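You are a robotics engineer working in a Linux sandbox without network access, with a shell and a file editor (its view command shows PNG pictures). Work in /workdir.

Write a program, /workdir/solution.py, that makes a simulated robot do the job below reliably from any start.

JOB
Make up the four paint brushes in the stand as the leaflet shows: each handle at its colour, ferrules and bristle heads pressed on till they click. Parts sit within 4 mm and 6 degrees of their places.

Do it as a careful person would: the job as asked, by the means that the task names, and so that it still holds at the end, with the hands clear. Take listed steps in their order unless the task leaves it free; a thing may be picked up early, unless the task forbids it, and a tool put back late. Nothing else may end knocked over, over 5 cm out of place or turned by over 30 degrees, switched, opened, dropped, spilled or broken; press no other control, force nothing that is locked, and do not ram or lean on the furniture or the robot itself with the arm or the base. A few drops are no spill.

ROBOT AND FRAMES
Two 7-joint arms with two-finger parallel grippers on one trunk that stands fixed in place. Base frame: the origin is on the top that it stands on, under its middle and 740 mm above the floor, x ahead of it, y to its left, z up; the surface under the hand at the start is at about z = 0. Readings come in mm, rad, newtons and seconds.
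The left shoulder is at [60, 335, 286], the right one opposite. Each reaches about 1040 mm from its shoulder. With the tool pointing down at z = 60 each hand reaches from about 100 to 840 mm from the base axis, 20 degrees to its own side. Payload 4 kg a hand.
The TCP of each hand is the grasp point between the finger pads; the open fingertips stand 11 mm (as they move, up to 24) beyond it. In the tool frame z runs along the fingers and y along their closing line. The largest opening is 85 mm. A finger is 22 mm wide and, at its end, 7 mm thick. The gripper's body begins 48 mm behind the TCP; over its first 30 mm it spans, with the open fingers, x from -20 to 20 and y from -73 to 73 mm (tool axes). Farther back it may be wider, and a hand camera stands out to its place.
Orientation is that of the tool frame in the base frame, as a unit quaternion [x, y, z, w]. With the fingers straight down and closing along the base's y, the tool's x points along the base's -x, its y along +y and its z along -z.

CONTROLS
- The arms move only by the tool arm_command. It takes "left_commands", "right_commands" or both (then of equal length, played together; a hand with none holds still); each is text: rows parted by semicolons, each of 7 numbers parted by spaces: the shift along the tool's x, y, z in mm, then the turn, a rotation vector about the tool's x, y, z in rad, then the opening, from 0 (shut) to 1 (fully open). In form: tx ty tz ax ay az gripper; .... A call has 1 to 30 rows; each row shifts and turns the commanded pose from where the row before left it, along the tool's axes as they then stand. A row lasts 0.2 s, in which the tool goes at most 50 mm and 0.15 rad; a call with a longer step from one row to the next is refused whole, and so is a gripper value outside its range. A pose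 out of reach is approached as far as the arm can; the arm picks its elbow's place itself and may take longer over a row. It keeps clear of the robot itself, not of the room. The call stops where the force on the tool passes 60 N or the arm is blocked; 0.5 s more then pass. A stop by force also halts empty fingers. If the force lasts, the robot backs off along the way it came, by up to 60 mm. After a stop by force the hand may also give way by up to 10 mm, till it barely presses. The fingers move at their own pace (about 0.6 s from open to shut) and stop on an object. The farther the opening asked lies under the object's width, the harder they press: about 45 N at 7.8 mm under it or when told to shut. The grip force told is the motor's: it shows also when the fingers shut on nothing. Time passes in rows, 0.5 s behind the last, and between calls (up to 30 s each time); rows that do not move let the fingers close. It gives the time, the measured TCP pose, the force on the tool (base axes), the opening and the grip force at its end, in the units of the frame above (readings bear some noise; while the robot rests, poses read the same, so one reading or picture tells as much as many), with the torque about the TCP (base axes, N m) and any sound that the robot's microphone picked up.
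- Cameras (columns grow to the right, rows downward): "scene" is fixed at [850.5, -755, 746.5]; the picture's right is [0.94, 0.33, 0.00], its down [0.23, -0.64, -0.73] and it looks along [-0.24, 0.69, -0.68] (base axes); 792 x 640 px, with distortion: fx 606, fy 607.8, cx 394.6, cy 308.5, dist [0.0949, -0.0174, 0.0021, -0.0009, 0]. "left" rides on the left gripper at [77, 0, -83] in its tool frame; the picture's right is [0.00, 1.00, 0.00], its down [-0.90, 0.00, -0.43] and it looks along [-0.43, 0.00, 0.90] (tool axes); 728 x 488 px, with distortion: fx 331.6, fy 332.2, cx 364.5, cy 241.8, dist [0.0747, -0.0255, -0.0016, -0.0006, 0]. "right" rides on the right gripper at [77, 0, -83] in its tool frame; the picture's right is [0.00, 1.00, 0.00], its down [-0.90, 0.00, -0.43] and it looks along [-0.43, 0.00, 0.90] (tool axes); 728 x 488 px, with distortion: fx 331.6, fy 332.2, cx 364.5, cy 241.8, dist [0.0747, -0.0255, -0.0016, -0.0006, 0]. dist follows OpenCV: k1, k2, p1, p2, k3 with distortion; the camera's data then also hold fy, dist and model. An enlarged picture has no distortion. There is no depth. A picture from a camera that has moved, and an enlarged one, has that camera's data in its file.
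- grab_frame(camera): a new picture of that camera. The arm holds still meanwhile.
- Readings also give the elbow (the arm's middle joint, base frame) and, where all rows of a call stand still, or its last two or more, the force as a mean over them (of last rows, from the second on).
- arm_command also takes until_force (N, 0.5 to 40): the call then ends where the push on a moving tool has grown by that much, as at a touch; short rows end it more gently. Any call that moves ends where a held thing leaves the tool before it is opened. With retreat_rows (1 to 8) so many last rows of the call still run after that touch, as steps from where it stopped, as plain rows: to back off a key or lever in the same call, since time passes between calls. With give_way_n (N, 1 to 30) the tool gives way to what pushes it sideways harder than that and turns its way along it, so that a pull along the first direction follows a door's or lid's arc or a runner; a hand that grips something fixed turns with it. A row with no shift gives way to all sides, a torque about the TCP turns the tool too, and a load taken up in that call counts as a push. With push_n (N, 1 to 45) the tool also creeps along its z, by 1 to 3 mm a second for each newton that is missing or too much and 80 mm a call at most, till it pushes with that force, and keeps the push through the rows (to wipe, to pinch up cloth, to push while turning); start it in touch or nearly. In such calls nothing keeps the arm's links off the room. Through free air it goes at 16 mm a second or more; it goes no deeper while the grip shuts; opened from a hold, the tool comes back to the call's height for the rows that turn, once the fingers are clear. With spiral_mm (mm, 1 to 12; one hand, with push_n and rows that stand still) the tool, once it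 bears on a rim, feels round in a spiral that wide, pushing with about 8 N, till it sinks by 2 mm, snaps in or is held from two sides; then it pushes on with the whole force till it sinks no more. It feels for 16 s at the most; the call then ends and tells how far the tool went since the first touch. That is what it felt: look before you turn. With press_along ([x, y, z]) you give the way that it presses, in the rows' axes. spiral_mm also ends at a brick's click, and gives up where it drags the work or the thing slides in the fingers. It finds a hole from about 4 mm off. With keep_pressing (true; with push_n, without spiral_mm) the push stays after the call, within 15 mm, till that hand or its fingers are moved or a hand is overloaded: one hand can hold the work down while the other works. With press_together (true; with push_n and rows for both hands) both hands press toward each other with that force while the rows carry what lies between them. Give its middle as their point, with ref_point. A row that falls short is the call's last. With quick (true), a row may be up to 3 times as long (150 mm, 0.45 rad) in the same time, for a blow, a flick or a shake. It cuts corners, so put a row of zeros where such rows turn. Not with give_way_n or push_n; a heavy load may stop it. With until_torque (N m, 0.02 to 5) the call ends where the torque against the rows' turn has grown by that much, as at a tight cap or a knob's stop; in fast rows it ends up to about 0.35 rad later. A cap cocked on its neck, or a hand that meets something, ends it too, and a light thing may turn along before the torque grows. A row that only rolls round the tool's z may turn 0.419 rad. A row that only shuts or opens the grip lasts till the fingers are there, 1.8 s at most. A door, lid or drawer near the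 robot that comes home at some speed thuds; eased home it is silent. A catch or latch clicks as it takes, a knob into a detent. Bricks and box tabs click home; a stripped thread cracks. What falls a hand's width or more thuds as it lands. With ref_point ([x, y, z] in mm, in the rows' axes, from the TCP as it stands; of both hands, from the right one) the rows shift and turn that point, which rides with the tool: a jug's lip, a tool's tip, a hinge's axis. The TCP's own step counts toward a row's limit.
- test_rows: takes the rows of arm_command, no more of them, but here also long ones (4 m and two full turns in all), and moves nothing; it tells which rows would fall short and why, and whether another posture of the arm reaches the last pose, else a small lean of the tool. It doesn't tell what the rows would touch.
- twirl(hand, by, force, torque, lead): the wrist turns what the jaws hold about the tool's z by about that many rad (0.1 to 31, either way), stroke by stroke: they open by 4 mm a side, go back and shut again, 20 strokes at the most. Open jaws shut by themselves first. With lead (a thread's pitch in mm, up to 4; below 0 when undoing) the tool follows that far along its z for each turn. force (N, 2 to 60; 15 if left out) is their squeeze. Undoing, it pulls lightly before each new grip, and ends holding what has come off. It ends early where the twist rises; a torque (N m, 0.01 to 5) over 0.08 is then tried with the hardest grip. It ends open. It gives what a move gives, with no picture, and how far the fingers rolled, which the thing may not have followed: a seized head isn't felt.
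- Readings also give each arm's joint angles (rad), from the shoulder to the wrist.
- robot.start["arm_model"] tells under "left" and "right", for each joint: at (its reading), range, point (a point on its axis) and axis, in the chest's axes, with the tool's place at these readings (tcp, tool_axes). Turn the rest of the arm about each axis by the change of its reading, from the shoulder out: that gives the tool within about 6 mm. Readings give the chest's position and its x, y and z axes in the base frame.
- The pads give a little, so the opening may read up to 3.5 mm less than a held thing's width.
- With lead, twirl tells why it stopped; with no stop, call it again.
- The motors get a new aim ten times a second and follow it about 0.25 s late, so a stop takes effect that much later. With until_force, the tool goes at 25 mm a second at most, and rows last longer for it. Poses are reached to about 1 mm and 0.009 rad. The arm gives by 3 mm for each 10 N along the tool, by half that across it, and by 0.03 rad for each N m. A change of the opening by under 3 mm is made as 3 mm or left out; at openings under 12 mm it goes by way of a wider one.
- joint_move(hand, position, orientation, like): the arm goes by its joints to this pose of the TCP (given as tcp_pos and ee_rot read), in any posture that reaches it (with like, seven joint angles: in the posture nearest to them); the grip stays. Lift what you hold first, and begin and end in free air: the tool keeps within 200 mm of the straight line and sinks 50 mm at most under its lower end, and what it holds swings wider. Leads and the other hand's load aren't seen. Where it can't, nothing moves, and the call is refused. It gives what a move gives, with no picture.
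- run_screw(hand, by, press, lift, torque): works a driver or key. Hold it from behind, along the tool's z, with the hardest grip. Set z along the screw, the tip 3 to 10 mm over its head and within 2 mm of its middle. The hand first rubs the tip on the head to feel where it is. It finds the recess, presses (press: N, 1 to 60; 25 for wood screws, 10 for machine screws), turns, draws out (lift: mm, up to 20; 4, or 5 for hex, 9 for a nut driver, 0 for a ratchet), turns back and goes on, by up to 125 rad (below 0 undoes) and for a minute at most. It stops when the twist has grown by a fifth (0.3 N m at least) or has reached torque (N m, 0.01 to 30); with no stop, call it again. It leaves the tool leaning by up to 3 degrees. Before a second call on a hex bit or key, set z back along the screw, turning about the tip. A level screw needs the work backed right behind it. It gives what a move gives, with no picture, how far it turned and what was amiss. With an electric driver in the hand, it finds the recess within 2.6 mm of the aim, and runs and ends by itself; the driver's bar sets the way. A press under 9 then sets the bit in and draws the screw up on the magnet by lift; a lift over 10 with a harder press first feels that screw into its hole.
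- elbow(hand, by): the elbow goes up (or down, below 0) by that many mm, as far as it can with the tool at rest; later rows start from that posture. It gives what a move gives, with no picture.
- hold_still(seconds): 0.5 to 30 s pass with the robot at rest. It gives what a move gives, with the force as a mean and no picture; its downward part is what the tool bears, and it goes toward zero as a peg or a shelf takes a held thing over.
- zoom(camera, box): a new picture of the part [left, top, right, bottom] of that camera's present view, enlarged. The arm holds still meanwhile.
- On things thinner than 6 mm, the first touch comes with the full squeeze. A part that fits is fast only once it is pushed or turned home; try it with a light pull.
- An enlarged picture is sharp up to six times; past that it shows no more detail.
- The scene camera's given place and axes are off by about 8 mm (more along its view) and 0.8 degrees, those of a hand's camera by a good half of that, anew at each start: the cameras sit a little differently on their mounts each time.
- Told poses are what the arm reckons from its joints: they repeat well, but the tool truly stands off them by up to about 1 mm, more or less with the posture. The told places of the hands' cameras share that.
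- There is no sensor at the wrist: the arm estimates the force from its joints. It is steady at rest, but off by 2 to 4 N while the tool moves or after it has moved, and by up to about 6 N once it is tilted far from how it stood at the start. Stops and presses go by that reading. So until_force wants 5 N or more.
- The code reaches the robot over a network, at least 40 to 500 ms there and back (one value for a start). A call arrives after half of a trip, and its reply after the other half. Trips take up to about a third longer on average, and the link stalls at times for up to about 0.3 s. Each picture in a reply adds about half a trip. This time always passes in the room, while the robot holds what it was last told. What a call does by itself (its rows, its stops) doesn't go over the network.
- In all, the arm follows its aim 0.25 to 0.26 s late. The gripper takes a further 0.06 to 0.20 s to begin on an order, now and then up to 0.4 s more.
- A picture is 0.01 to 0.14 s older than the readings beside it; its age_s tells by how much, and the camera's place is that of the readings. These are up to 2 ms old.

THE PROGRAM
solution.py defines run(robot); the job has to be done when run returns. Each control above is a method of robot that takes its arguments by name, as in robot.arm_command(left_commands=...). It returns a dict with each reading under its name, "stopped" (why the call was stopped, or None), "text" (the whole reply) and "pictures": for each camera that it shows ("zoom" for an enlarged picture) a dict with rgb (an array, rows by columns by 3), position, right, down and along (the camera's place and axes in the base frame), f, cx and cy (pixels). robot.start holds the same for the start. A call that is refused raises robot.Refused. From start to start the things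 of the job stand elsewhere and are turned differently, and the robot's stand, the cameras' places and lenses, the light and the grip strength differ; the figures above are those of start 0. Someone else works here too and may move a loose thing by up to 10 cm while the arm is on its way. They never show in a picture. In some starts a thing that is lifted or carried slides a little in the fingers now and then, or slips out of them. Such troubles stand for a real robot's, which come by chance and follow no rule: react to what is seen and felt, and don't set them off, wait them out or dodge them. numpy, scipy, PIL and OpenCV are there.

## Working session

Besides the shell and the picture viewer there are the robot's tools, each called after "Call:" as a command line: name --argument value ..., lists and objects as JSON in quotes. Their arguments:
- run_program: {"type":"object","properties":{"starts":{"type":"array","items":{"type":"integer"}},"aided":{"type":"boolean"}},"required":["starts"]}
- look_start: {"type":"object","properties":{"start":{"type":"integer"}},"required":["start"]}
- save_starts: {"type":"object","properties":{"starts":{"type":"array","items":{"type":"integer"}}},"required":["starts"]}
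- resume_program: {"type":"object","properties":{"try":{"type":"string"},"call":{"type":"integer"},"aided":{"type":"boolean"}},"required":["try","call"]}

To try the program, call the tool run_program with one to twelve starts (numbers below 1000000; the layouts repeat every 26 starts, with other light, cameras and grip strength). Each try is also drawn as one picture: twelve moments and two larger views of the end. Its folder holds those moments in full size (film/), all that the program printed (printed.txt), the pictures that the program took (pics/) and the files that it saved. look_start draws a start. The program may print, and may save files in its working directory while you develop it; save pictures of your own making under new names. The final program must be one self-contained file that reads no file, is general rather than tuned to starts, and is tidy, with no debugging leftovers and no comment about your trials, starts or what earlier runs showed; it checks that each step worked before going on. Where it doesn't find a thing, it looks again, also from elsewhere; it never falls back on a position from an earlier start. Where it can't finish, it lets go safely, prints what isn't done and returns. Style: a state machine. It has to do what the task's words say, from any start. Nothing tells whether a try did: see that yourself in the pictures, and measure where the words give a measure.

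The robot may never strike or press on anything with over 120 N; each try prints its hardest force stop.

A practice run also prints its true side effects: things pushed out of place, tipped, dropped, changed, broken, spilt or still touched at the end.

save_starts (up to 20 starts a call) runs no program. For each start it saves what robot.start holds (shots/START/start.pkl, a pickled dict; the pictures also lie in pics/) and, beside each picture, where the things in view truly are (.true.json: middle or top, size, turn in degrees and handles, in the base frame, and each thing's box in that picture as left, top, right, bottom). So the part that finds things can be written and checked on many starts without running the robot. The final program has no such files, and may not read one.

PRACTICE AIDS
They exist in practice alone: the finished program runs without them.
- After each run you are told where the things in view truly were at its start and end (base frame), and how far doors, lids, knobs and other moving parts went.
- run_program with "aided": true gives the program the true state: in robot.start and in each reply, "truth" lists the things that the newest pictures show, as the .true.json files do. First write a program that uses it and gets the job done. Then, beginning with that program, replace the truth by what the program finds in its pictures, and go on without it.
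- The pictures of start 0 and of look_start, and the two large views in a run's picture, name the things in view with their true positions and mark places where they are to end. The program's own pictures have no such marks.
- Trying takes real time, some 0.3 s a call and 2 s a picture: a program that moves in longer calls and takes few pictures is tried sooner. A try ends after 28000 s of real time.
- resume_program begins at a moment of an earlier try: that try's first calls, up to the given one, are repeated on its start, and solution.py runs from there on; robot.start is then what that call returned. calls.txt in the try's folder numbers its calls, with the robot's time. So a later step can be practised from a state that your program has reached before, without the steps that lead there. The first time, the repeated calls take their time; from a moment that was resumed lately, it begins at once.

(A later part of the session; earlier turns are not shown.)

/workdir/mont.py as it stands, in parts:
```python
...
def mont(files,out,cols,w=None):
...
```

```bash
cd /workdir && cat src/d_arm.py && cat dev/collect.py
```

```text
# ---------------------------------------------------------------- the arms

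class Trouble(Exception):
    """A step did not work; the state machine makes things safe and tries again."""


class Chain:
    """The kinematics of one arm."""

    SWIVELS = np.radians(np.arange(-50, 51, 10))

    def __init__(self, model, chest):
        self.points, self.axes = [], []
        undo = chest
        for point, axis, angle in zip(model["point"], model["axis"], model["at"]):
            axis = unit(np.array(axis))
            self.points.append(moved(undo, point))
            self.axes.append(undo[:3, :3] @ axis)
            undo = undo @ self.about(np.array(point), axis, -angle)
        self.zero = undo @ pose(np.array(model["tool_axes"]).T, model["tcp"])
        self.signs = np.sign([axis[1] + axis[2] for axis in self.axes])
        self.limits = np.array(model["range"])
        self.shoulder = np.r_[self.points[0][:2], self.points[1][2]]
        self.upper, self.fore, self.hand = np.diff([self.points[k][2] for k in (1, 3, 5)] + [self.zero[2, 3]])

    @staticmethod
    def about(point, axis, angle):
        spin = rotation(axis * angle)
        return pose(spin, point - spin @ point)

    def forward(self, joints):
        """The tool's pose and the elbow's place."""
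        total = np.eye(4)
        for k in range(7):
            if k == 3:
                elbow = moved(total, self.points[3])
            total = total @ self.about(self.points[k], self.axes[k], joints[k])
        return total @ self.zero, elbow

    def links(self, tool, elbow):
        """Boxes round the upper arm and the forearm."""
        wrist = moved(tool, -self.hand * Z)
        boxes = Boxes.of()
        for a, b in ((self.shoulder + 0.3 * (elbow - self.shoulder), elbow), (elbow, wrist)):
            boxes += Boxes.of((-46, 46, -46, 46, -40, norm(b - a) + 40)).at(frame(b - a, np.cross(b - a, Z + 0.01), a))
        return boxes

    def posture(self, tool):
        """(cost, joints) of the easiest elbow-up posture that gives this pose, or None."""
        to_wrist = moved(tool, -self.hand * Z) - self.shoulder
        cosine = (to_wrist @ to_wrist - self.upper ** 2 - self.fore ** 2) / (2 * self.upper * self.fore)
        if not np.cos(self.limits[3, 1] - 0.06) < cosine < np.cos(0.3):
            return None
        bend, line = np.arccos(cosine), unit(to_wrist)
        up = unit(Z - line * line[2])
        out = np.outer(np.cos(self.SWIVELS), up) + np.outer(np.sin(self.SWIVELS), np.cross(line, up))
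        raised = np.arctan2(self.fore * np.sin(bend), self.upper + self.fore * cosine)
        z, y = line * np.cos(raised) + out * np.sin(raised), np.cross(out, line)
        upper = np.stack([np.cross(y, z), y, z], axis=2)
        wrist = (upper @ rotation(bend * Y)).transpose(0, 2, 1) @ tool[:3, :3] @ self.zero[:3, :3].T
        ahead, back = self.euler(upper, 1), self.euler(upper, -1)
        shoulder = np.where(np.abs(ahead[:, 2:]) < np.pi / 2, ahead, back)
        joints = np.column_stack([shoulder, np.full(len(out), bend), self.euler(wrist, 1)]) * self.signs
        room = np.delete(np.minimum(joints - self.limits[:, 0], self.limits[:, 1] - joints), 3, axis=1).min(1)
        cost = (np.abs(self.SWIVELS) + 3 * np.maximum(0, 0.4 - room) + 3 * np.maximum(0, 0.5 - joints[:, 5])
                + 3 * max(0, 0.6 - bend, bend - 2.3) + 0.1 * np.abs(joints[:, 6]))
        cost[(room < 0.08) | (joints[:, 5] < 0.2) | (np.abs(joints[:, 4]) > 2.3)] = np.inf
        best = cost.argmin()
        return (cost[best], joints[best]) if np.isfinite(cost[best]) else None

    @staticmethod
    def euler(turns, branch):
        """Angles about z, y and z again."""
        return np.column_stack([np.arctan2(branch * turns[:, 1, 2], branch * turns[:, 0, 2]),
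                                branch * np.arccos(np.clip(turns[:, 2, 2], -1, 1)),
                                np.arctan2(branch * turns[:, 2, 1], -branch * turns[:, 2, 0])])

    def effort(self, *tools):
        """The cost of going through these nearby poses in one posture; infinite if out of reach."""
        postures = []
        for tool in tools:
            postures.append(self.posture(tool))
            if postures[-1] is None or abs(postures[-1][1][6] - postures[0][1][6]) > 1.5:
                return np.inf
        return max(cost for cost, _ in postures)


FULL_OPENING = 85.0


def tip_reach(opening):
    """How far the fingertips stand beyond the TCP."""
    return np.sqrt(57.5 ** 2 - (opening / 2 - 5.5) ** 2) - 33


@lru_cache(maxsize=None)
def finger_boxes(opening):
    tip, pad = tip_reach(opening), opening / 2
    pieces = ((11, 7, 38, 0), (9, 13, 40, 6), (15, 31, 64, 36))
    return Boxes.of(*[(-half, half, side * pad, side * (pad + thick), tip - rear, tip - front)
                      for side in (-1, 1) for half, thick, rear, front in pieces])


HAND_BODY = Boxes.of((-20, 20, -73, 73, -92, -44), (-38, 38, -42, 42, -140, -72), (-43, 43, -43, 43, -350, -140),
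                     (-58, -35, -17, 17, -130, -78), (66, 104, -14, 14, -120, -74), (35, 76, -46, 46, -168, -118))


def hand_boxes(opening):
    return finger_boxes(round(opening)) + HAND_BODY


class Arm:
    """One arm with its gripper: its readings and its plain moves."""

    def __init__(self, robot, name):
        start = robot.start
        self.robot, self.name = robot, name
        self.side = 1 if name == "left" else -1
        self.chain = Chain(start["arm_model"][name], pose(np.array(start["chest axes"]).T, start["chest position"]))
        self.load = None
        self.grip = None
        self.read(start)
        self.asked = FULL_OPENING
        self.camera = Camera(robot, name, self)

    def read(self, reply):
        """Take over the readings of a reply; the load rides along, at `grip` in the tool frame."""
        get = lambda key: reply[f"{self.name}_{key}"]
        self.tool = pose(Rotation.from_quat(get("ee_rot")).as_matrix(), get("tcp_pos"))
        self.joints, self.elbow = np.array(get("joint angles")), np.array(get("elbow"))
        self.force, self.opening = np.array(get("contact_force")), get("width")
        if self.load:
            self.load.pose = self.tool @ self.grip
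        dev_reply(self, reply)  #DEV
        return reply

    def boxes(self):
        return hand_boxes(self.opening).at(self.tool) + self.chain.links(self.tool, self.elbow)

    def send(self, steps, **options):
        """Play rows, in as many calls as they need; returns the last reply."""
        for first in range(0, len(steps), 30):
            rows = (" ".join(f"{value:.5f}" for value in (*step, self.asked / FULL_OPENING))
                    for step in steps[first:first + 30])
            reply = self.read(self.robot.arm_command(**{f"{self.name}_commands": ";".join(rows)}, **options))
            if reply["stopped"]:
                break
        if self.load and self.opening < 4:
            raise Trouble(f"the {self.load.name} slipped out of the {self.name} hand")
        return reply

    def steps_along(self, poses, pace):
        """Rows from the present pose through the given ones, easing in and out."""
        poses = [self.tool, *poses]
        legs = [to_step(inv(a) @ b) for a, b in zip(poses, poses[1:])]
        marks = np.cumsum([0] + [max(norm(leg[:3]) / pace, norm(leg[3:]) / 0.14, 1e-6) for leg in legs])
        count = int(np.ceil(marks[-1] + 1.2)) if marks[-1] > 0.2 else 1
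        speeds = np.ones(count)
        speeds[0], speeds[-1] = 0.5, 0.3
        places = np.interp(np.cumsum(speeds) / speeds.sum() * marks[-1], marks, np.arange(len(poses)))
        legs_at = np.minimum(places.astype(int), len(legs) - 1)
        way = [self.tool] + [poses[k] @ from_step(legs[k] * (place - k)) for k, place in zip(legs_at, places)]
        return [to_step(inv(a) @ b) for a, b in zip(way, way[1:])]

    def move(self, *poses, pace=45.0):
        """Go through free air by way of these poses."""
        reply = self.send(self.steps_along(poses, pace) + [np.zeros(6)])
        if reply["stopped"]:
            raise Trouble(f"the {self.name} arm was stopped: {reply['stopped']}")

    def settle(self, goal, tolerance=0.4):
        """Go to a nearby pose and trim what is left over."""
        for _ in range(3):
            left = to_step(inv(self.tool) @ goal)
            if norm(left[:3]) < tolerance and norm(left[3:]) < tolerance / 80:
                return
            self.move(goal, pace=25.0)
        if norm(self.tool[:3, 3] - goal[:3, 3]) > 3:
            raise Trouble(f"the {self.name} hand did not get to its place")

    def feel(self, goal, force, pace=5.0):
        """Go straight toward a pose until something is touched; returns the distance left."""
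        self.send(self.steps_along([goal], pace), until_force=force)
        return norm(goal[:3, 3] - self.tool[:3, 3])

    def press_down(self, force, rows=6):
        down = self.tool[:3, :3].T @ -Z
        return self.send([np.zeros(6)] * rows, push_n=force, press_along=down.tolist())

    def set_jaws(self, opening):
        opening = float(np.clip(opening, 0, FULL_OPENING))
        if opening != self.asked or abs(opening - self.opening) > 3:
            self.asked = opening
            self.send([np.zeros(6)])

    def release(self, opening):
        self.load = None
        self.set_jaws(opening)

    def take_posture(self, goal, joints):
        """Go to a pose in the given posture, if the arm finds a way of its own."""
        try:
            self.read(self.robot.joint_move(hand=self.name, position=goal[:3, 3].tolist(), like=joints.tolist(),
                                            orientation=Rotation.from_matrix(goal[:3, :3]).as_quat().tolist()))
        except self.robot.Refused:
            return False
        return True


import pickle,time
LOG=open('log.txt','w')
np.set_printoptions(precision=2,suppress=True,linewidth=200)
def log(*a): print(*a,file=LOG,flush=True)
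def dev_reply(a,r):
    if r['stopped'] or 'reach' in r['text']: log(a.name,r['text'][-200:])
def told(p): return pose(np.column_stack([p['right'],p['down'],p['along']]),p['position'])
class Camera:
    def __init__(s,robot,name,arm=None):
        s.robot,s.name,s.arm=robot,name,arm;s.p=robot.start['pictures'][name];s.C=told(s.p)
        if arm: s.mount=inv(arm.tool)@s.C
    def look(s,pts,tag):
        C=s.arm.tool@s.mount if s.arm else s.C
        q=moved(inv(C),pts);uv=q[:,:2]/q[:,2:];r2=np.minimum((uv**2).sum(1,keepdims=True),1.5);d=s.p.get('dist',[0,0])
        uv=uv*(1+d[0]*r2+d[1]*r2*r2)*s.p['f']+[s.p['cx'],s.p['cy']];H,W=s.p['rgb'].shape[:2]
        box=np.r_[np.clip(uv.min(0),0,[W,H]),np.clip(uv.max(0),0,[W,H])].round().astype(int)
        if min(box[2:]-box[:2])<10: return
        r=s.robot.zoom(camera=s.name,box=box.tolist());p=r['pictures']['zoom']
        DATA.append(dict(tag=tag,cam=s.name,pic=p,tool=s.arm.tool if s.arm else None,truth=r.get('truth'),arms={a.name:(a.tool,a.elbow,a.opening) for a in ARMS}))
DATA=[];ARMS=[]
def travel(A,T):
    c,q=A.chain.posture(T);n=int(np.abs(q-A.joints).max()/0.15)+2
    e0=inv(A.chain.forward(A.joints)[0])@A.tool;e1=inv(A.chain.forward(q)[0])@T
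    A.move(*[A.chain.forward(A.joints+(q-A.joints)*s)[0]@between(e0,e1,s) for s in np.linspace(0,1,n+1)[1:]])
    log(A.name,q,A.joints-q,to_step(inv(A.tool)@T)[:3])
def viewpose(A,target,dist,yaw,tilt=0):
    # free middle of the picture aimed at the target
    C=shift(*target)@turn(Z,yaw)@frame(-Z,-X)@turn(X,tilt)@shift(z=-dist)@turn(X,-13)
    return C@inv(A.camera.mount)
def cube(p,r): return Boxes.of((-r,r,-r,r,-r*.5,r*.5)).corners()+p
def run(robot):
    t0=time.time()
    L,R=Arm(robot,'left'),Arm(robot,'right');ARMS.extend([L,R]);S=Camera(robot,'scene')
    th=robot.start['truth'];st=[t for t in th if t['name']=='brush stand'][0];yaw=st['yaw']-90
    B=shift(*st['centre'][:2])@turn(Z,yaw)
    park=lambda A:frame(-Z,-Y,(400,430*A.side,400))
    for A in ARMS: travel(A,park(A))
    SB=Boxes.of((-55,55,-180,180,9,70)).at(B).corners()
    S.look(SB,'stand')
    for v in(-280,0,280): S.look(Boxes.of((-120,250,v-170,v+170,9,30)).at(B).corners(),'over')
    for A in ARMS:
        for y,d,tl in((0,260,0),(-80,330,0),(0,220,25),(80,330,0),(140,280,0),(-140,280,0)):
            T=viewpose(A,moved(B,(0,0,70)),d,yaw+y,tl)
            if A.chain.posture(T) is None: log('no',A.name,y);continue
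            travel(A,T);A.camera.look(SB,'cal')
        travel(A,park(A))
    for A in ARMS:
        for tl in(0,5,10,15,20):
            T=viewpose(A,moved(B,(70,215*A.side,10)),470,yaw,tl)
            if A.chain.posture(T): break
        log('tilt',tl,T[:3,2],T[:3,0])
        travel(A,T)
        A.camera.look(Boxes.of((-100,255,215*A.side-250,215*A.side+250,9,30)).at(B).corners(),'over')
        for t in robot.grab_frame(camera='scene')['truth']:
            if not any(k in t['name'] for k in('handle','ferrule','head')): continue
            if moved(inv(B),t['centre'])[1]*A.side<0: continue
            for cam in(A.camera,S): cam.look(cube(t['centre'],max(t['size'])/2+12),t['name'])
        travel(A,park(A))
    pickle.dump(dict(data=DATA,truth=th,mounts={a.name:a.camera.mount for a in ARMS}),open('data.pkl','wb'))
    log('real',time.time()-t0,time.ctime())
```

```bash
cd /workdir && cat dev/x0.py dev/x1.py mont.py && python -c "
import pickle
d=pickle.load(open('runs/011_start8/data.pkl','rb'))
for i,x in enumerate(d['data']): print(i,x['tag'],x['cam'],round(x['pic']['f']),x['pic']['rgb'].shape, end=' | ')
print(d['data'][5]['pic'].keys())
for t in d['truth']: print(t)
"
```

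```text
import numpy as np, pickle, time, cv2
from scipy.spatial.transform import Rotation as Rot
LOG=open('log.txt','w')
def log(*a):
    print(*a,file=LOG,flush=True)
np.set_printoptions(precision=2,suppress=True,linewidth=200)
def pose(R=None,p=(0,0,0)):
    T=np.eye(4)
    if R is not None: T[:3,:3]=R
    T[:3,3]=p; return T
def rot(v): return Rot.from_rotvec(v).as_matrix()
def rx(d): return rot([np.radians(d),0,0])
def ry(d): return rot([0,np.radians(d),0])
def rz(d): return rot([0,0,np.radians(d)])
def shift(x,y,z): return pose(None,(x,y,z))
inv=np.linalg.inv
DOWN=np.diag([-1.,1,-1])
class Arm:
    def __init__(s,robot,name):
        s.robot=robot;s.name=name;s.read(robot.start);s.grip=1.0 if s.gf<5 else 0.0
        if s.gf<5: s.grip=min(1,s.width/85)
    def read(s,r):
        n=s.name
        s.r=r
        s.T=pose(Rot.from_quat(r[n+'_ee_rot']).as_matrix(),r[n+'_tcp_pos'])
        s.F=np.array(r[n+'_contact_force']);s.width=r[n+'_width'];s.q=np.array(r[n+'_joint angles']);s.gf=r[n+'_gripper_force']
    def report(s,tag):
        r=s.r
        extra=[l[:150] for l in r['text'].split('\n') if not l.startswith(('left_','right_','chest','clock')) and 'joints allow' not in l]
        if extra or not tag.startswith(('go','jmove')) or '{' in tag: log(tag,s.name[0],s.T[:3,3],'F',s.F,'M',r[s.name+'_ft_torque'],'w',s.width,s.gf,*extra)
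    def send(s,rows,tag='',**k):
        txt=';'.join(' '.join('%.5f'%x for x in list(r[:6])+[r[6] if len(r)>6 else s.grip]) for r in rows)
        s.read(s.robot.arm_command(**{s.name+'_commands':txt},**k)); s.report(tag+str(k or ''))
        return s.r
    def rows(s,Ts,step=45,turn=0.14):
        out=[];A=s.T
        for B in Ts:
            rv=Rot.from_matrix(A[:3,:3].T@B[:3,:3]).as_rotvec();d=B[:3,3]-A[:3,3]
            n=int(max(1,np.ceil(np.linalg.norm(d)/step),np.ceil(np.linalg.norm(rv)/turn)))
            for i in range(n):
                R=A[:3,:3]@rot(rv*i/n)
                out.append(list(R.T@d/n)+list(rv/n))
            A=B
        return out
    def go(s,*Ts,step=45,tag='go',**k):
        rows=s.rows(Ts,step)+([] if k else [[0]*6]*3)
        for i in range(0,len(rows),30):
            r=s.send(rows[i:i+30],tag,**k)
            if r['stopped']: return r
        if not k and np.linalg.norm(s.T[:3,3]-Ts[-1][:3,3])>0.7: r=s.send(s.rows(Ts[-1:])[:27]+[[0]*6]*3,tag+" trim")
        return r
    def jaw(s,mm):
        s.grip=min(1,mm/85); return s.send([[0]*6],'jaw')
    def jmove(s,T,like=None):
        k={'like':list(like)} if like is not None else {}
        s.read(s.robot.joint_move(hand=s.name,position=T[:3,3].tolist(),orientation=Rot.from_matrix(T[:3,:3]).as_quat().tolist(),**k)); s.report('jmove')
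CAMT=pose(np.array([[0,1,0],[-0.903,0,-0.4297],[-0.4297,0,0.903]]).T,(77,0,-83))
N=[0]
def snap(robot,cam,box=None,tag=''):
    r=robot.zoom(camera=cam,box=[int(b) for b in box]) if box is not None else robot.grab_frame(camera=cam)
    p=list(r['pictures'].values())[0]; N[0]+=1
    cv2.imwrite(f's{N[0]:02d}_{cam}{tag}.png',p['rgb'][...,::-1]); pickle.dump({k:v for k,v in p.items() if k!='rgb'},open(f's{N[0]:02d}_{cam}{tag}.pkl','wb'))
    return r
def zoom_at(robot,cam,P,rad,arm=None,tag=''):
    c=CAMS[cam]
    C=arm.T@CAMT if arm else pose(np.array([c['right'],c['down'],c['along']]).T,c['position'])
    q=inv(C)@np.r_[P[:3],1]; u=c['cx']+c['f']*q[0]/q[2]; v=c['cy']+c['f']*q[1]/q[2]; h=c['f']*rad/q[2]
    H,W=c['rgb'].shape[:2]
    return snap(robot,cam,[max(0,u-h),max(0,v-h),min(W,u+h),min(H,v+h)],tag)
CAMS={}
def setup(robot):
    th=[]
    for c in('scene','left','right'):
        if c in robot.start.get('pictures',{}): CAMS[c]=robot.start['pictures'][c]; th+=robot.start.get('truth',[])
        else:
            r=robot.grab_frame(camera=c);CAMS[c]=r['pictures'][c]; th+=r.get('truth',[])
    st=[t for t in th if t['name']=='brush stand'][0]
    return Arm(robot,'left'),Arm(robot,'right'),pose(rz(st['yaw']-90),st['centre'][:2]+[0])
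def tell(r,*names):
    for t in r['truth']:
        if any(n in t['name'] for n in names): log('   TRUE',*t.values())
def tipz(w): return np.sqrt(57.5**2-(w/2-5.5)**2)-33
SOCK=dict(blue=-122.5,orange=-25,yellow=59,red=125.5)
class Chain:
    def __init__(s,model,chest):
        T=np.eye(4);s.P=[];s.A=[]
        for p,a,q in zip(model['point'],model['axis'],model['at']):
            p=np.array(p);a=np.array(a)/np.linalg.norm(a)
            W=chest@T
            s.P.append(W[:3,:3]@p+W[:3,3]);s.A.append(W[:3,:3]@a)
            R=rot(-a*q);T=T@pose(R,p-R@p)
        s.T0=chest@T@pose(np.array(model['tool_axes']).T,model['tcp'])
        s.sign=np.sign([a[1]+a[2] for a in s.A]);s.lim=np.array(model['range'])
        s.S=np.r_[s.P[0][:2],s.P[1][2]];s.l1=s.P[3][2]-s.P[1][2];s.l2=s.P[5][2]-s.P[3][2];s.l3=s.T0[2,3]-s.P[5][2]
    def fk(s,q):
        T=np.eye(4)
        for p,a,x in zip(s.P,s.A,q):
            R=rot(a*x);T=T@pose(R,p-R@p)
        return T@s.T0
    def ik(s,T,psi,flip):
        w=T[:3,3]-s.l3*T[:3,2]-s.S;d=np.linalg.norm(w)
        c=(d*d-s.l1**2-s.l2**2)/(2*s.l1*s.l2)
        if abs(c)>=1: return None
        q4=np.arccos(c);n=w/d;up=np.array([0,0,1.])-n*n[2];up/=np.linalg.norm(up)
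        e=up*np.cos(psi)+np.cross(n,up)*np.sin(psi)
        a=np.arctan2(s.l2*np.sin(q4),s.l1+s.l2*c)
        z=n*np.cos(a)+e*np.sin(a);y=np.cross(e,n);R3=np.array([np.cross(y,z),y,z]).T
        def zyz(R,f):
            return np.array([np.arctan2(f*R[1,2],f*R[0,2]),f*np.arccos(np.clip(R[2,2],-1,1)),np.arctan2(f*R[2,1],-f*R[2,0])])
        sh=min((zyz(R3,f) for f in(1,-1)),key=lambda v:abs(v[0])+abs(v[2]))
        wr=zyz((R3@rot([0,q4,0])).T@T[:3,:3]@s.T0[:3,:3].T,flip)
        return np.r_[sh,q4,wr]*s.sign
    def best(s,T,q0,side):
        b=None
        for psi in np.radians(np.arange(-60,61,10)):
            for f in(1,-1):
                q=s.ik(T,psi,f)
                if q is None: continue
                m=np.minimum(q-s.lim[:,0],s.lim[:,1]-q).min()
                if m<0.03: continue
                c=2*abs(psi)+0.15*np.abs(q-q0).sum()+3*max(0,0.4-m)+0.5*max(0,abs(q[4])-1.6)
                if b is None or c<b[0]: b=(c,q)
        return b[1]
_setup=setup
def setup(robot):
    L,R,B=_setup(robot)
    m=pickle.load(open('/workdir/shots/0/start.pkl','rb'))['arm_model']
    for A in(L,R): A.chain=Chain(m[A.name],shift(0,0,286))
    return L,R,B
def travel(A,T):
    q=A.chain.best(T,A.q,0);A.jmove(T,q)
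def frame(z,y,p=(0,0,0)):
    z=np.array(z,float);y=np.array(y,float);z/=np.linalg.norm(z);y/=np.linalg.norm(y)
    return pose(np.array([np.cross(y,z),y,z]).T,p)

def true(robot,name,k=0):
    return [t for t in robot.grab_frame(camera='scene')['truth'] if name in t['name']][k]
def travel(A,T,q=None,depth=0):
    if q is None: q=A.chain.best(T,A.q,0)
    try: A.jmove(T,q)
    except A.robot.Refused as e:
        log('refused',e,A.q,q)
        if depth>2: raise
        m=(A.q+q)/2
        travel(A,A.chain.fk(m),m,depth+1);travel(A,T,q,depth+1)
def handle(robot,A,C,B,col):
    sg=1 if A.name=='left' else -1
    def PP():
        t=true(robot,col);return frame([-1,0,0],[0,0,1],t['centre'])@shift(0,0,-81.5)
    GA=frame([0,-1,0],[sg,0,0],(0,-6,38))@shift(0,0,-tipz(26))
    GB=frame([0,0,-1],[0,1,0],(0,0,137))@shift(0,0,-tipz(17))
    A.jaw(45);P=PP()
    travel(A,shift(0,0,120)@P@GA)
    A.go(shift(0,0,25)@P@GA);P=PP();A.go(shift(0,0,25)@P@GA);A.go(P@GA,until_force=10)
    tell(A.jaw(0),col)
    A.go(shift(0,0,150)@P@GA)
    H=frame([0,-sg,1],[0,sg,1],(600,70*sg,200))
    travel(A,H@GA)
    C.jaw(40)
    travel(C,H@GB@shift(0,0,-70))
    tell(C.go(H@GB,until_force=10),col)
    tell(C.jaw(0),col)
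    tell(A.jaw(50),col)
    A.go(H@GA@shift(0,0,-70))
    travel(A,pose(DOWN@rz(90*sg),(480,330*sg,330)))
    S=B@pose(rz(90),(0,SOCK[col],80))
    if (S@GB)[0,1]*C.T[0,1]<0: S=S@pose(rz(180))
    travel(C,shift(40,0,40)@S@GB)
    C.go(S@GB)
    tell(C.r,col);snap(robot,C.name,tag='hover');true(robot,col)
    tell(C.go(shift(0,0,-75)@S@GB,until_force=10),col)
    tell(C.send([[0]*6]*8,push_n=30),col)
    tell(C.jaw(40),col)
    tell(C.go(C.T@shift(0,0,-60)),col)
    travel(C,pose(DOWN@rz(-90*sg),(480,-330*sg,330)))
import sys,cv2,numpy as np
def mont(files,out,cols,w=None):
    ims=[cv2.imread(f) if isinstance(f,str) else f for f in files]
    if w: ims=[cv2.resize(i,(w,int(i.shape[0]*w/i.shape[1])),interpolation=cv2.INTER_AREA) for i in ims]
    H=max(i.shape[0] for i in ims);W=max(i.shape[1] for i in ims)
    rows=(len(ims)+cols-1)//cols
    M=np.zeros((rows*H,cols*W,3),np.uint8)
    for k,i in enumerate(ims):
        r,c=divmod(k,cols);M[r*H:r*H+i.shape[0],c*W:c*W+i.shape[1]]=i
    cv2.imwrite(out,M)
if __name__=='__main__':
    mont(sys.argv[4:],sys.argv[1],int(sys.argv[2]),int(sys.argv[3]))
0 stand scene 2228 (639, 792, 3) | 1 over scene 1990 (639, 792, 3) | 2 over scene 1707 (639, 792, 3) | 3 over scene 1423 (639, 792, 3) | 4 cal left 480 (485, 728, 3) | 5 cal left 485 (485, 728, 3) | 6 cal left 484 (485, 728, 3) | 7 cal left 484 (485, 728, 3) | 8 cal left 484 (485, 728, 3) | 9 cal right 484 (485, 728, 3) | 10 cal right 412 (485, 728, 3) | 11 cal right 486 (485, 728, 3) | 12 cal right 482 (485, 728, 3) | 13 cal right 482 (485, 728, 3) | 14 over left 562 (485, 728, 3) | 15 yellow brush handle left 775 (485, 728, 3) | 16 yellow brush handle scene 2517 (639, 792, 3) | 17 red brush handle left 771 (485, 728, 3) | 18 red brush handle scene 2313 (639, 792, 3) | 19 twin bristle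 head left 1802 (485, 728, 3) | 20 twin bristle head scene 5297 (639, 792, 3) | 21 twin bristle head left 1762 (485, 728, 3) | 22 twin bristle head scene 5096 (639, 792, 3) | 23 wide bristle head left 1303 (485, 728, 3) | 24 wide bristle head scene 4876 (639, 792, 3) | 25 medium bristle head left 1289 (485, 728, 3) | 26 medium bristle head scene 4500 (639, 792, 3) | 27 narrow bristle head left 1274 (485, 728, 3) | 28 narrow bristle head scene 4214 (639, 792, 3) | 29 over right 564 (485, 728, 3) | 30 blue brush handle right 775 (485, 728, 3) | 31 blue brush handle scene 3868 (639, 792, 3) | 32 orange brush handle right 779 (485, 728, 3) | 33 orange brush handle scene 3677 (639, 792, 3) | 34 double tin ferrule right 1249 (485, 728, 3) | 35 double tin ferrule scene 6626 (639, 792, 3) | 36 wide tin ferrule right 1487 (485, 728, 3) | 37 wide tin ferrule scene 7118 (639, 792, 3) | 38 medium tin ferrule right 1547 (485, 728, 3) | 39 medium tin ferrule scene 7721 (639, 792, 3) | 40 narrow tin ferrule right 1989 (485, 728, 3) | 41 narrow tin ferrule scene 9435 (639, 792, 3) | dict_keys(['position', 'right', 'down', 'along', 'f', 'cx', 'cy', 'age_s', 'rgb'])
{'name': 'blue brush handle', 'centre': [217.0, -181.0, 17.0], 'size': [80.0, 17.0, 163.0], 'yaw': 45.0, 'tilt': 90, 'foot_top_z': [8.0, 26.0]}
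{'name': 'orange brush handle', 'centre': [291.0, -107.0, 17.0], 'size': [66.0, 17.0, 163.0], 'yaw': 45.0, 'tilt': 90, 'foot_top_z': [8.0, 26.0]}
{'name': 'yellow brush handle', 'centre': [652.0, 253.0, 17.0], 'size': [54.0, 17.0, 163.0], 'yaw': 45.0, 'tilt': 90, 'foot_top_z': [8.0, 26.0]}
{'name': 'red brush handle', 'centre': [715.0, 317.0, 17.0], 'size': [29.0, 17.0, 163.0], 'yaw': 45.0, 'tilt': 90, 'foot_top_z': [8.0, 26.0]}
{'name': 'double tin ferrule', 'centre': [319.0, -340.0, 18.0], 'size': [80.0, 17.0, 34.0], 'yaw': 17.0, 'tilt': 90, 'foot_top_z': [9.0, 26.0]}
{'name': 'twin bristle head', 'centre': [677.0, -44.0, 13.0], 'size': [36.0, 12.0, 69.0], 'yaw': -147.0, 'tilt': 78, 'foot_top_z': [-2.0, 27.0]}
{'name': 'twin bristle head', 'centre': [717.0, 0.0, 13.0], 'size': [36.0, 12.0, 69.0], 'yaw': 109.0, 'tilt': 98, 'foot_top_z': [-3.0, 28.0]}
{'name': 'wide tin ferrule', 'centre': [381.0, -206.0, 18.0], 'size': [66.0, 17.0, 34.0], 'yaw': 47.0, 'tilt': 90, 'foot_top_z': [9.0, 26.0]}
{'name': 'wide bristle head', 'centre': [713.0, 101.0, 44.0], 'size': [61.0, 12.0, 69.0], 'yaw': 45.0, 'tilt': 0, 'foot_top_z': [9.0, 78.0]}
{'name': 'medium tin ferrule', 'centre': [477.0, -193.0, 18.0], 'size': [54.0, 17.0, 34.0], 'yaw': 62.0, 'tilt': 90, 'foot_top_z': [9.0, 26.0]}
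{'name': 'medium bristle head', 'centre': [774.0, 162.0, 44.0], 'size': [49.0, 12.0, 69.0], 'yaw': 45.0, 'tilt': 0, 'foot_top_z': [9.0, 78.0]}
{'name': 'narrow tin ferrule', 'centre': [570.0, -122.0, 18.0], 'size': [29.0, 17.0, 34.0], 'yaw': -37.0, 'tilt': 90, 'foot_top_z': [9.0, 26.0]}
{'name': 'narrow bristle head', 'centre': [822.0, 209.0, 44.0], 'size': [24.0, 12.0, 69.0], 'yaw': 45.0, 'tilt': 0, 'foot_top_z': [9.0, 78.0]}
{'name': 'brush leaflet', 'centre': [280.0, 224.0, 133.0], 'size': [420.0, 193.0, 265.0], 'yaw': 45.0, 'tilt': 0, 'foot_top_z': [0.0, 265.0]}
{'name': 'brush stand', 'centre': [472.0, 72.0, 40.0], 'size': [350.0, 100.0, 61.0], 'yaw': 45.0, 'tilt': 0, 'foot_top_z': [9.0, 70.0]}
{'name': 'brush job board', 'centre': [508.0, 37.0, 9.0], 'size': [860.0, 330.0, 18.0], 'yaw': 45.0, 'tilt': 0, 'foot_top_z': [0.0, 18.0]}
```

View /workdir/start0/pics/000_scene.png

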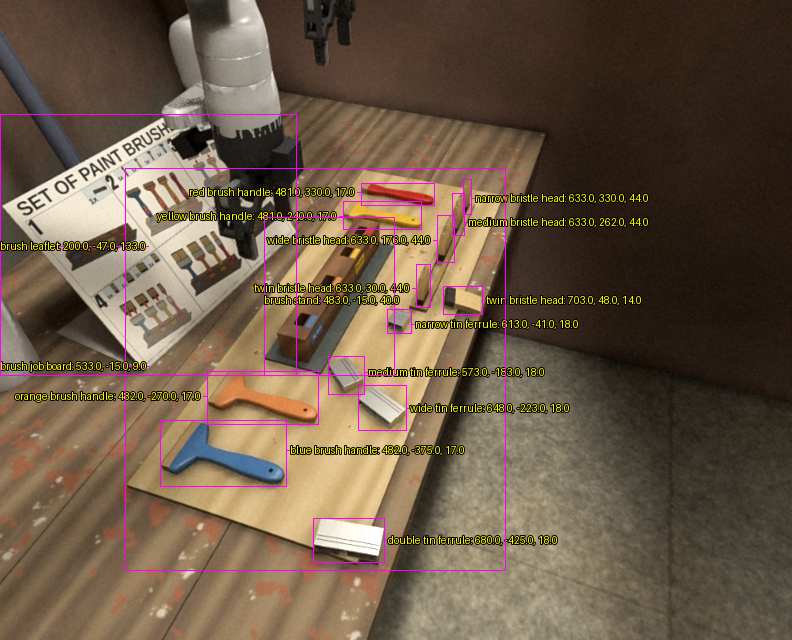

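```bash
cd /workdir && python -c "
import pickle
from mont import mont
ims=[]
for s in (0,4,6,8,17,25):
    d=pickle.load(open(f'runs/011_start{s}/data.pkl','rb'))['data']
    ims.append(d[0]['pic']['rgb'][100:628,:,::-1])
    c=[x for x in d if x['tag']=='cal']
    ims+= [c[0]['pic']['rgb'][...,::-1],c[-2]['pic']['rgb'][...,::-1]]
mont(ims,'m1.png',3,520)
ims=[]
for s in (0,4,6,8,17,25):
    d=pickle.load(open(f'runs/011_start{s}/data.pkl','rb'))['data']
    ims+=[x['pic']['rgb'][...,::-1] for x in d if x['tag']=='over' and x['cam']!='scene']
mont(ims,'m2.png',3,600)
"
```

```text
(no output)
```

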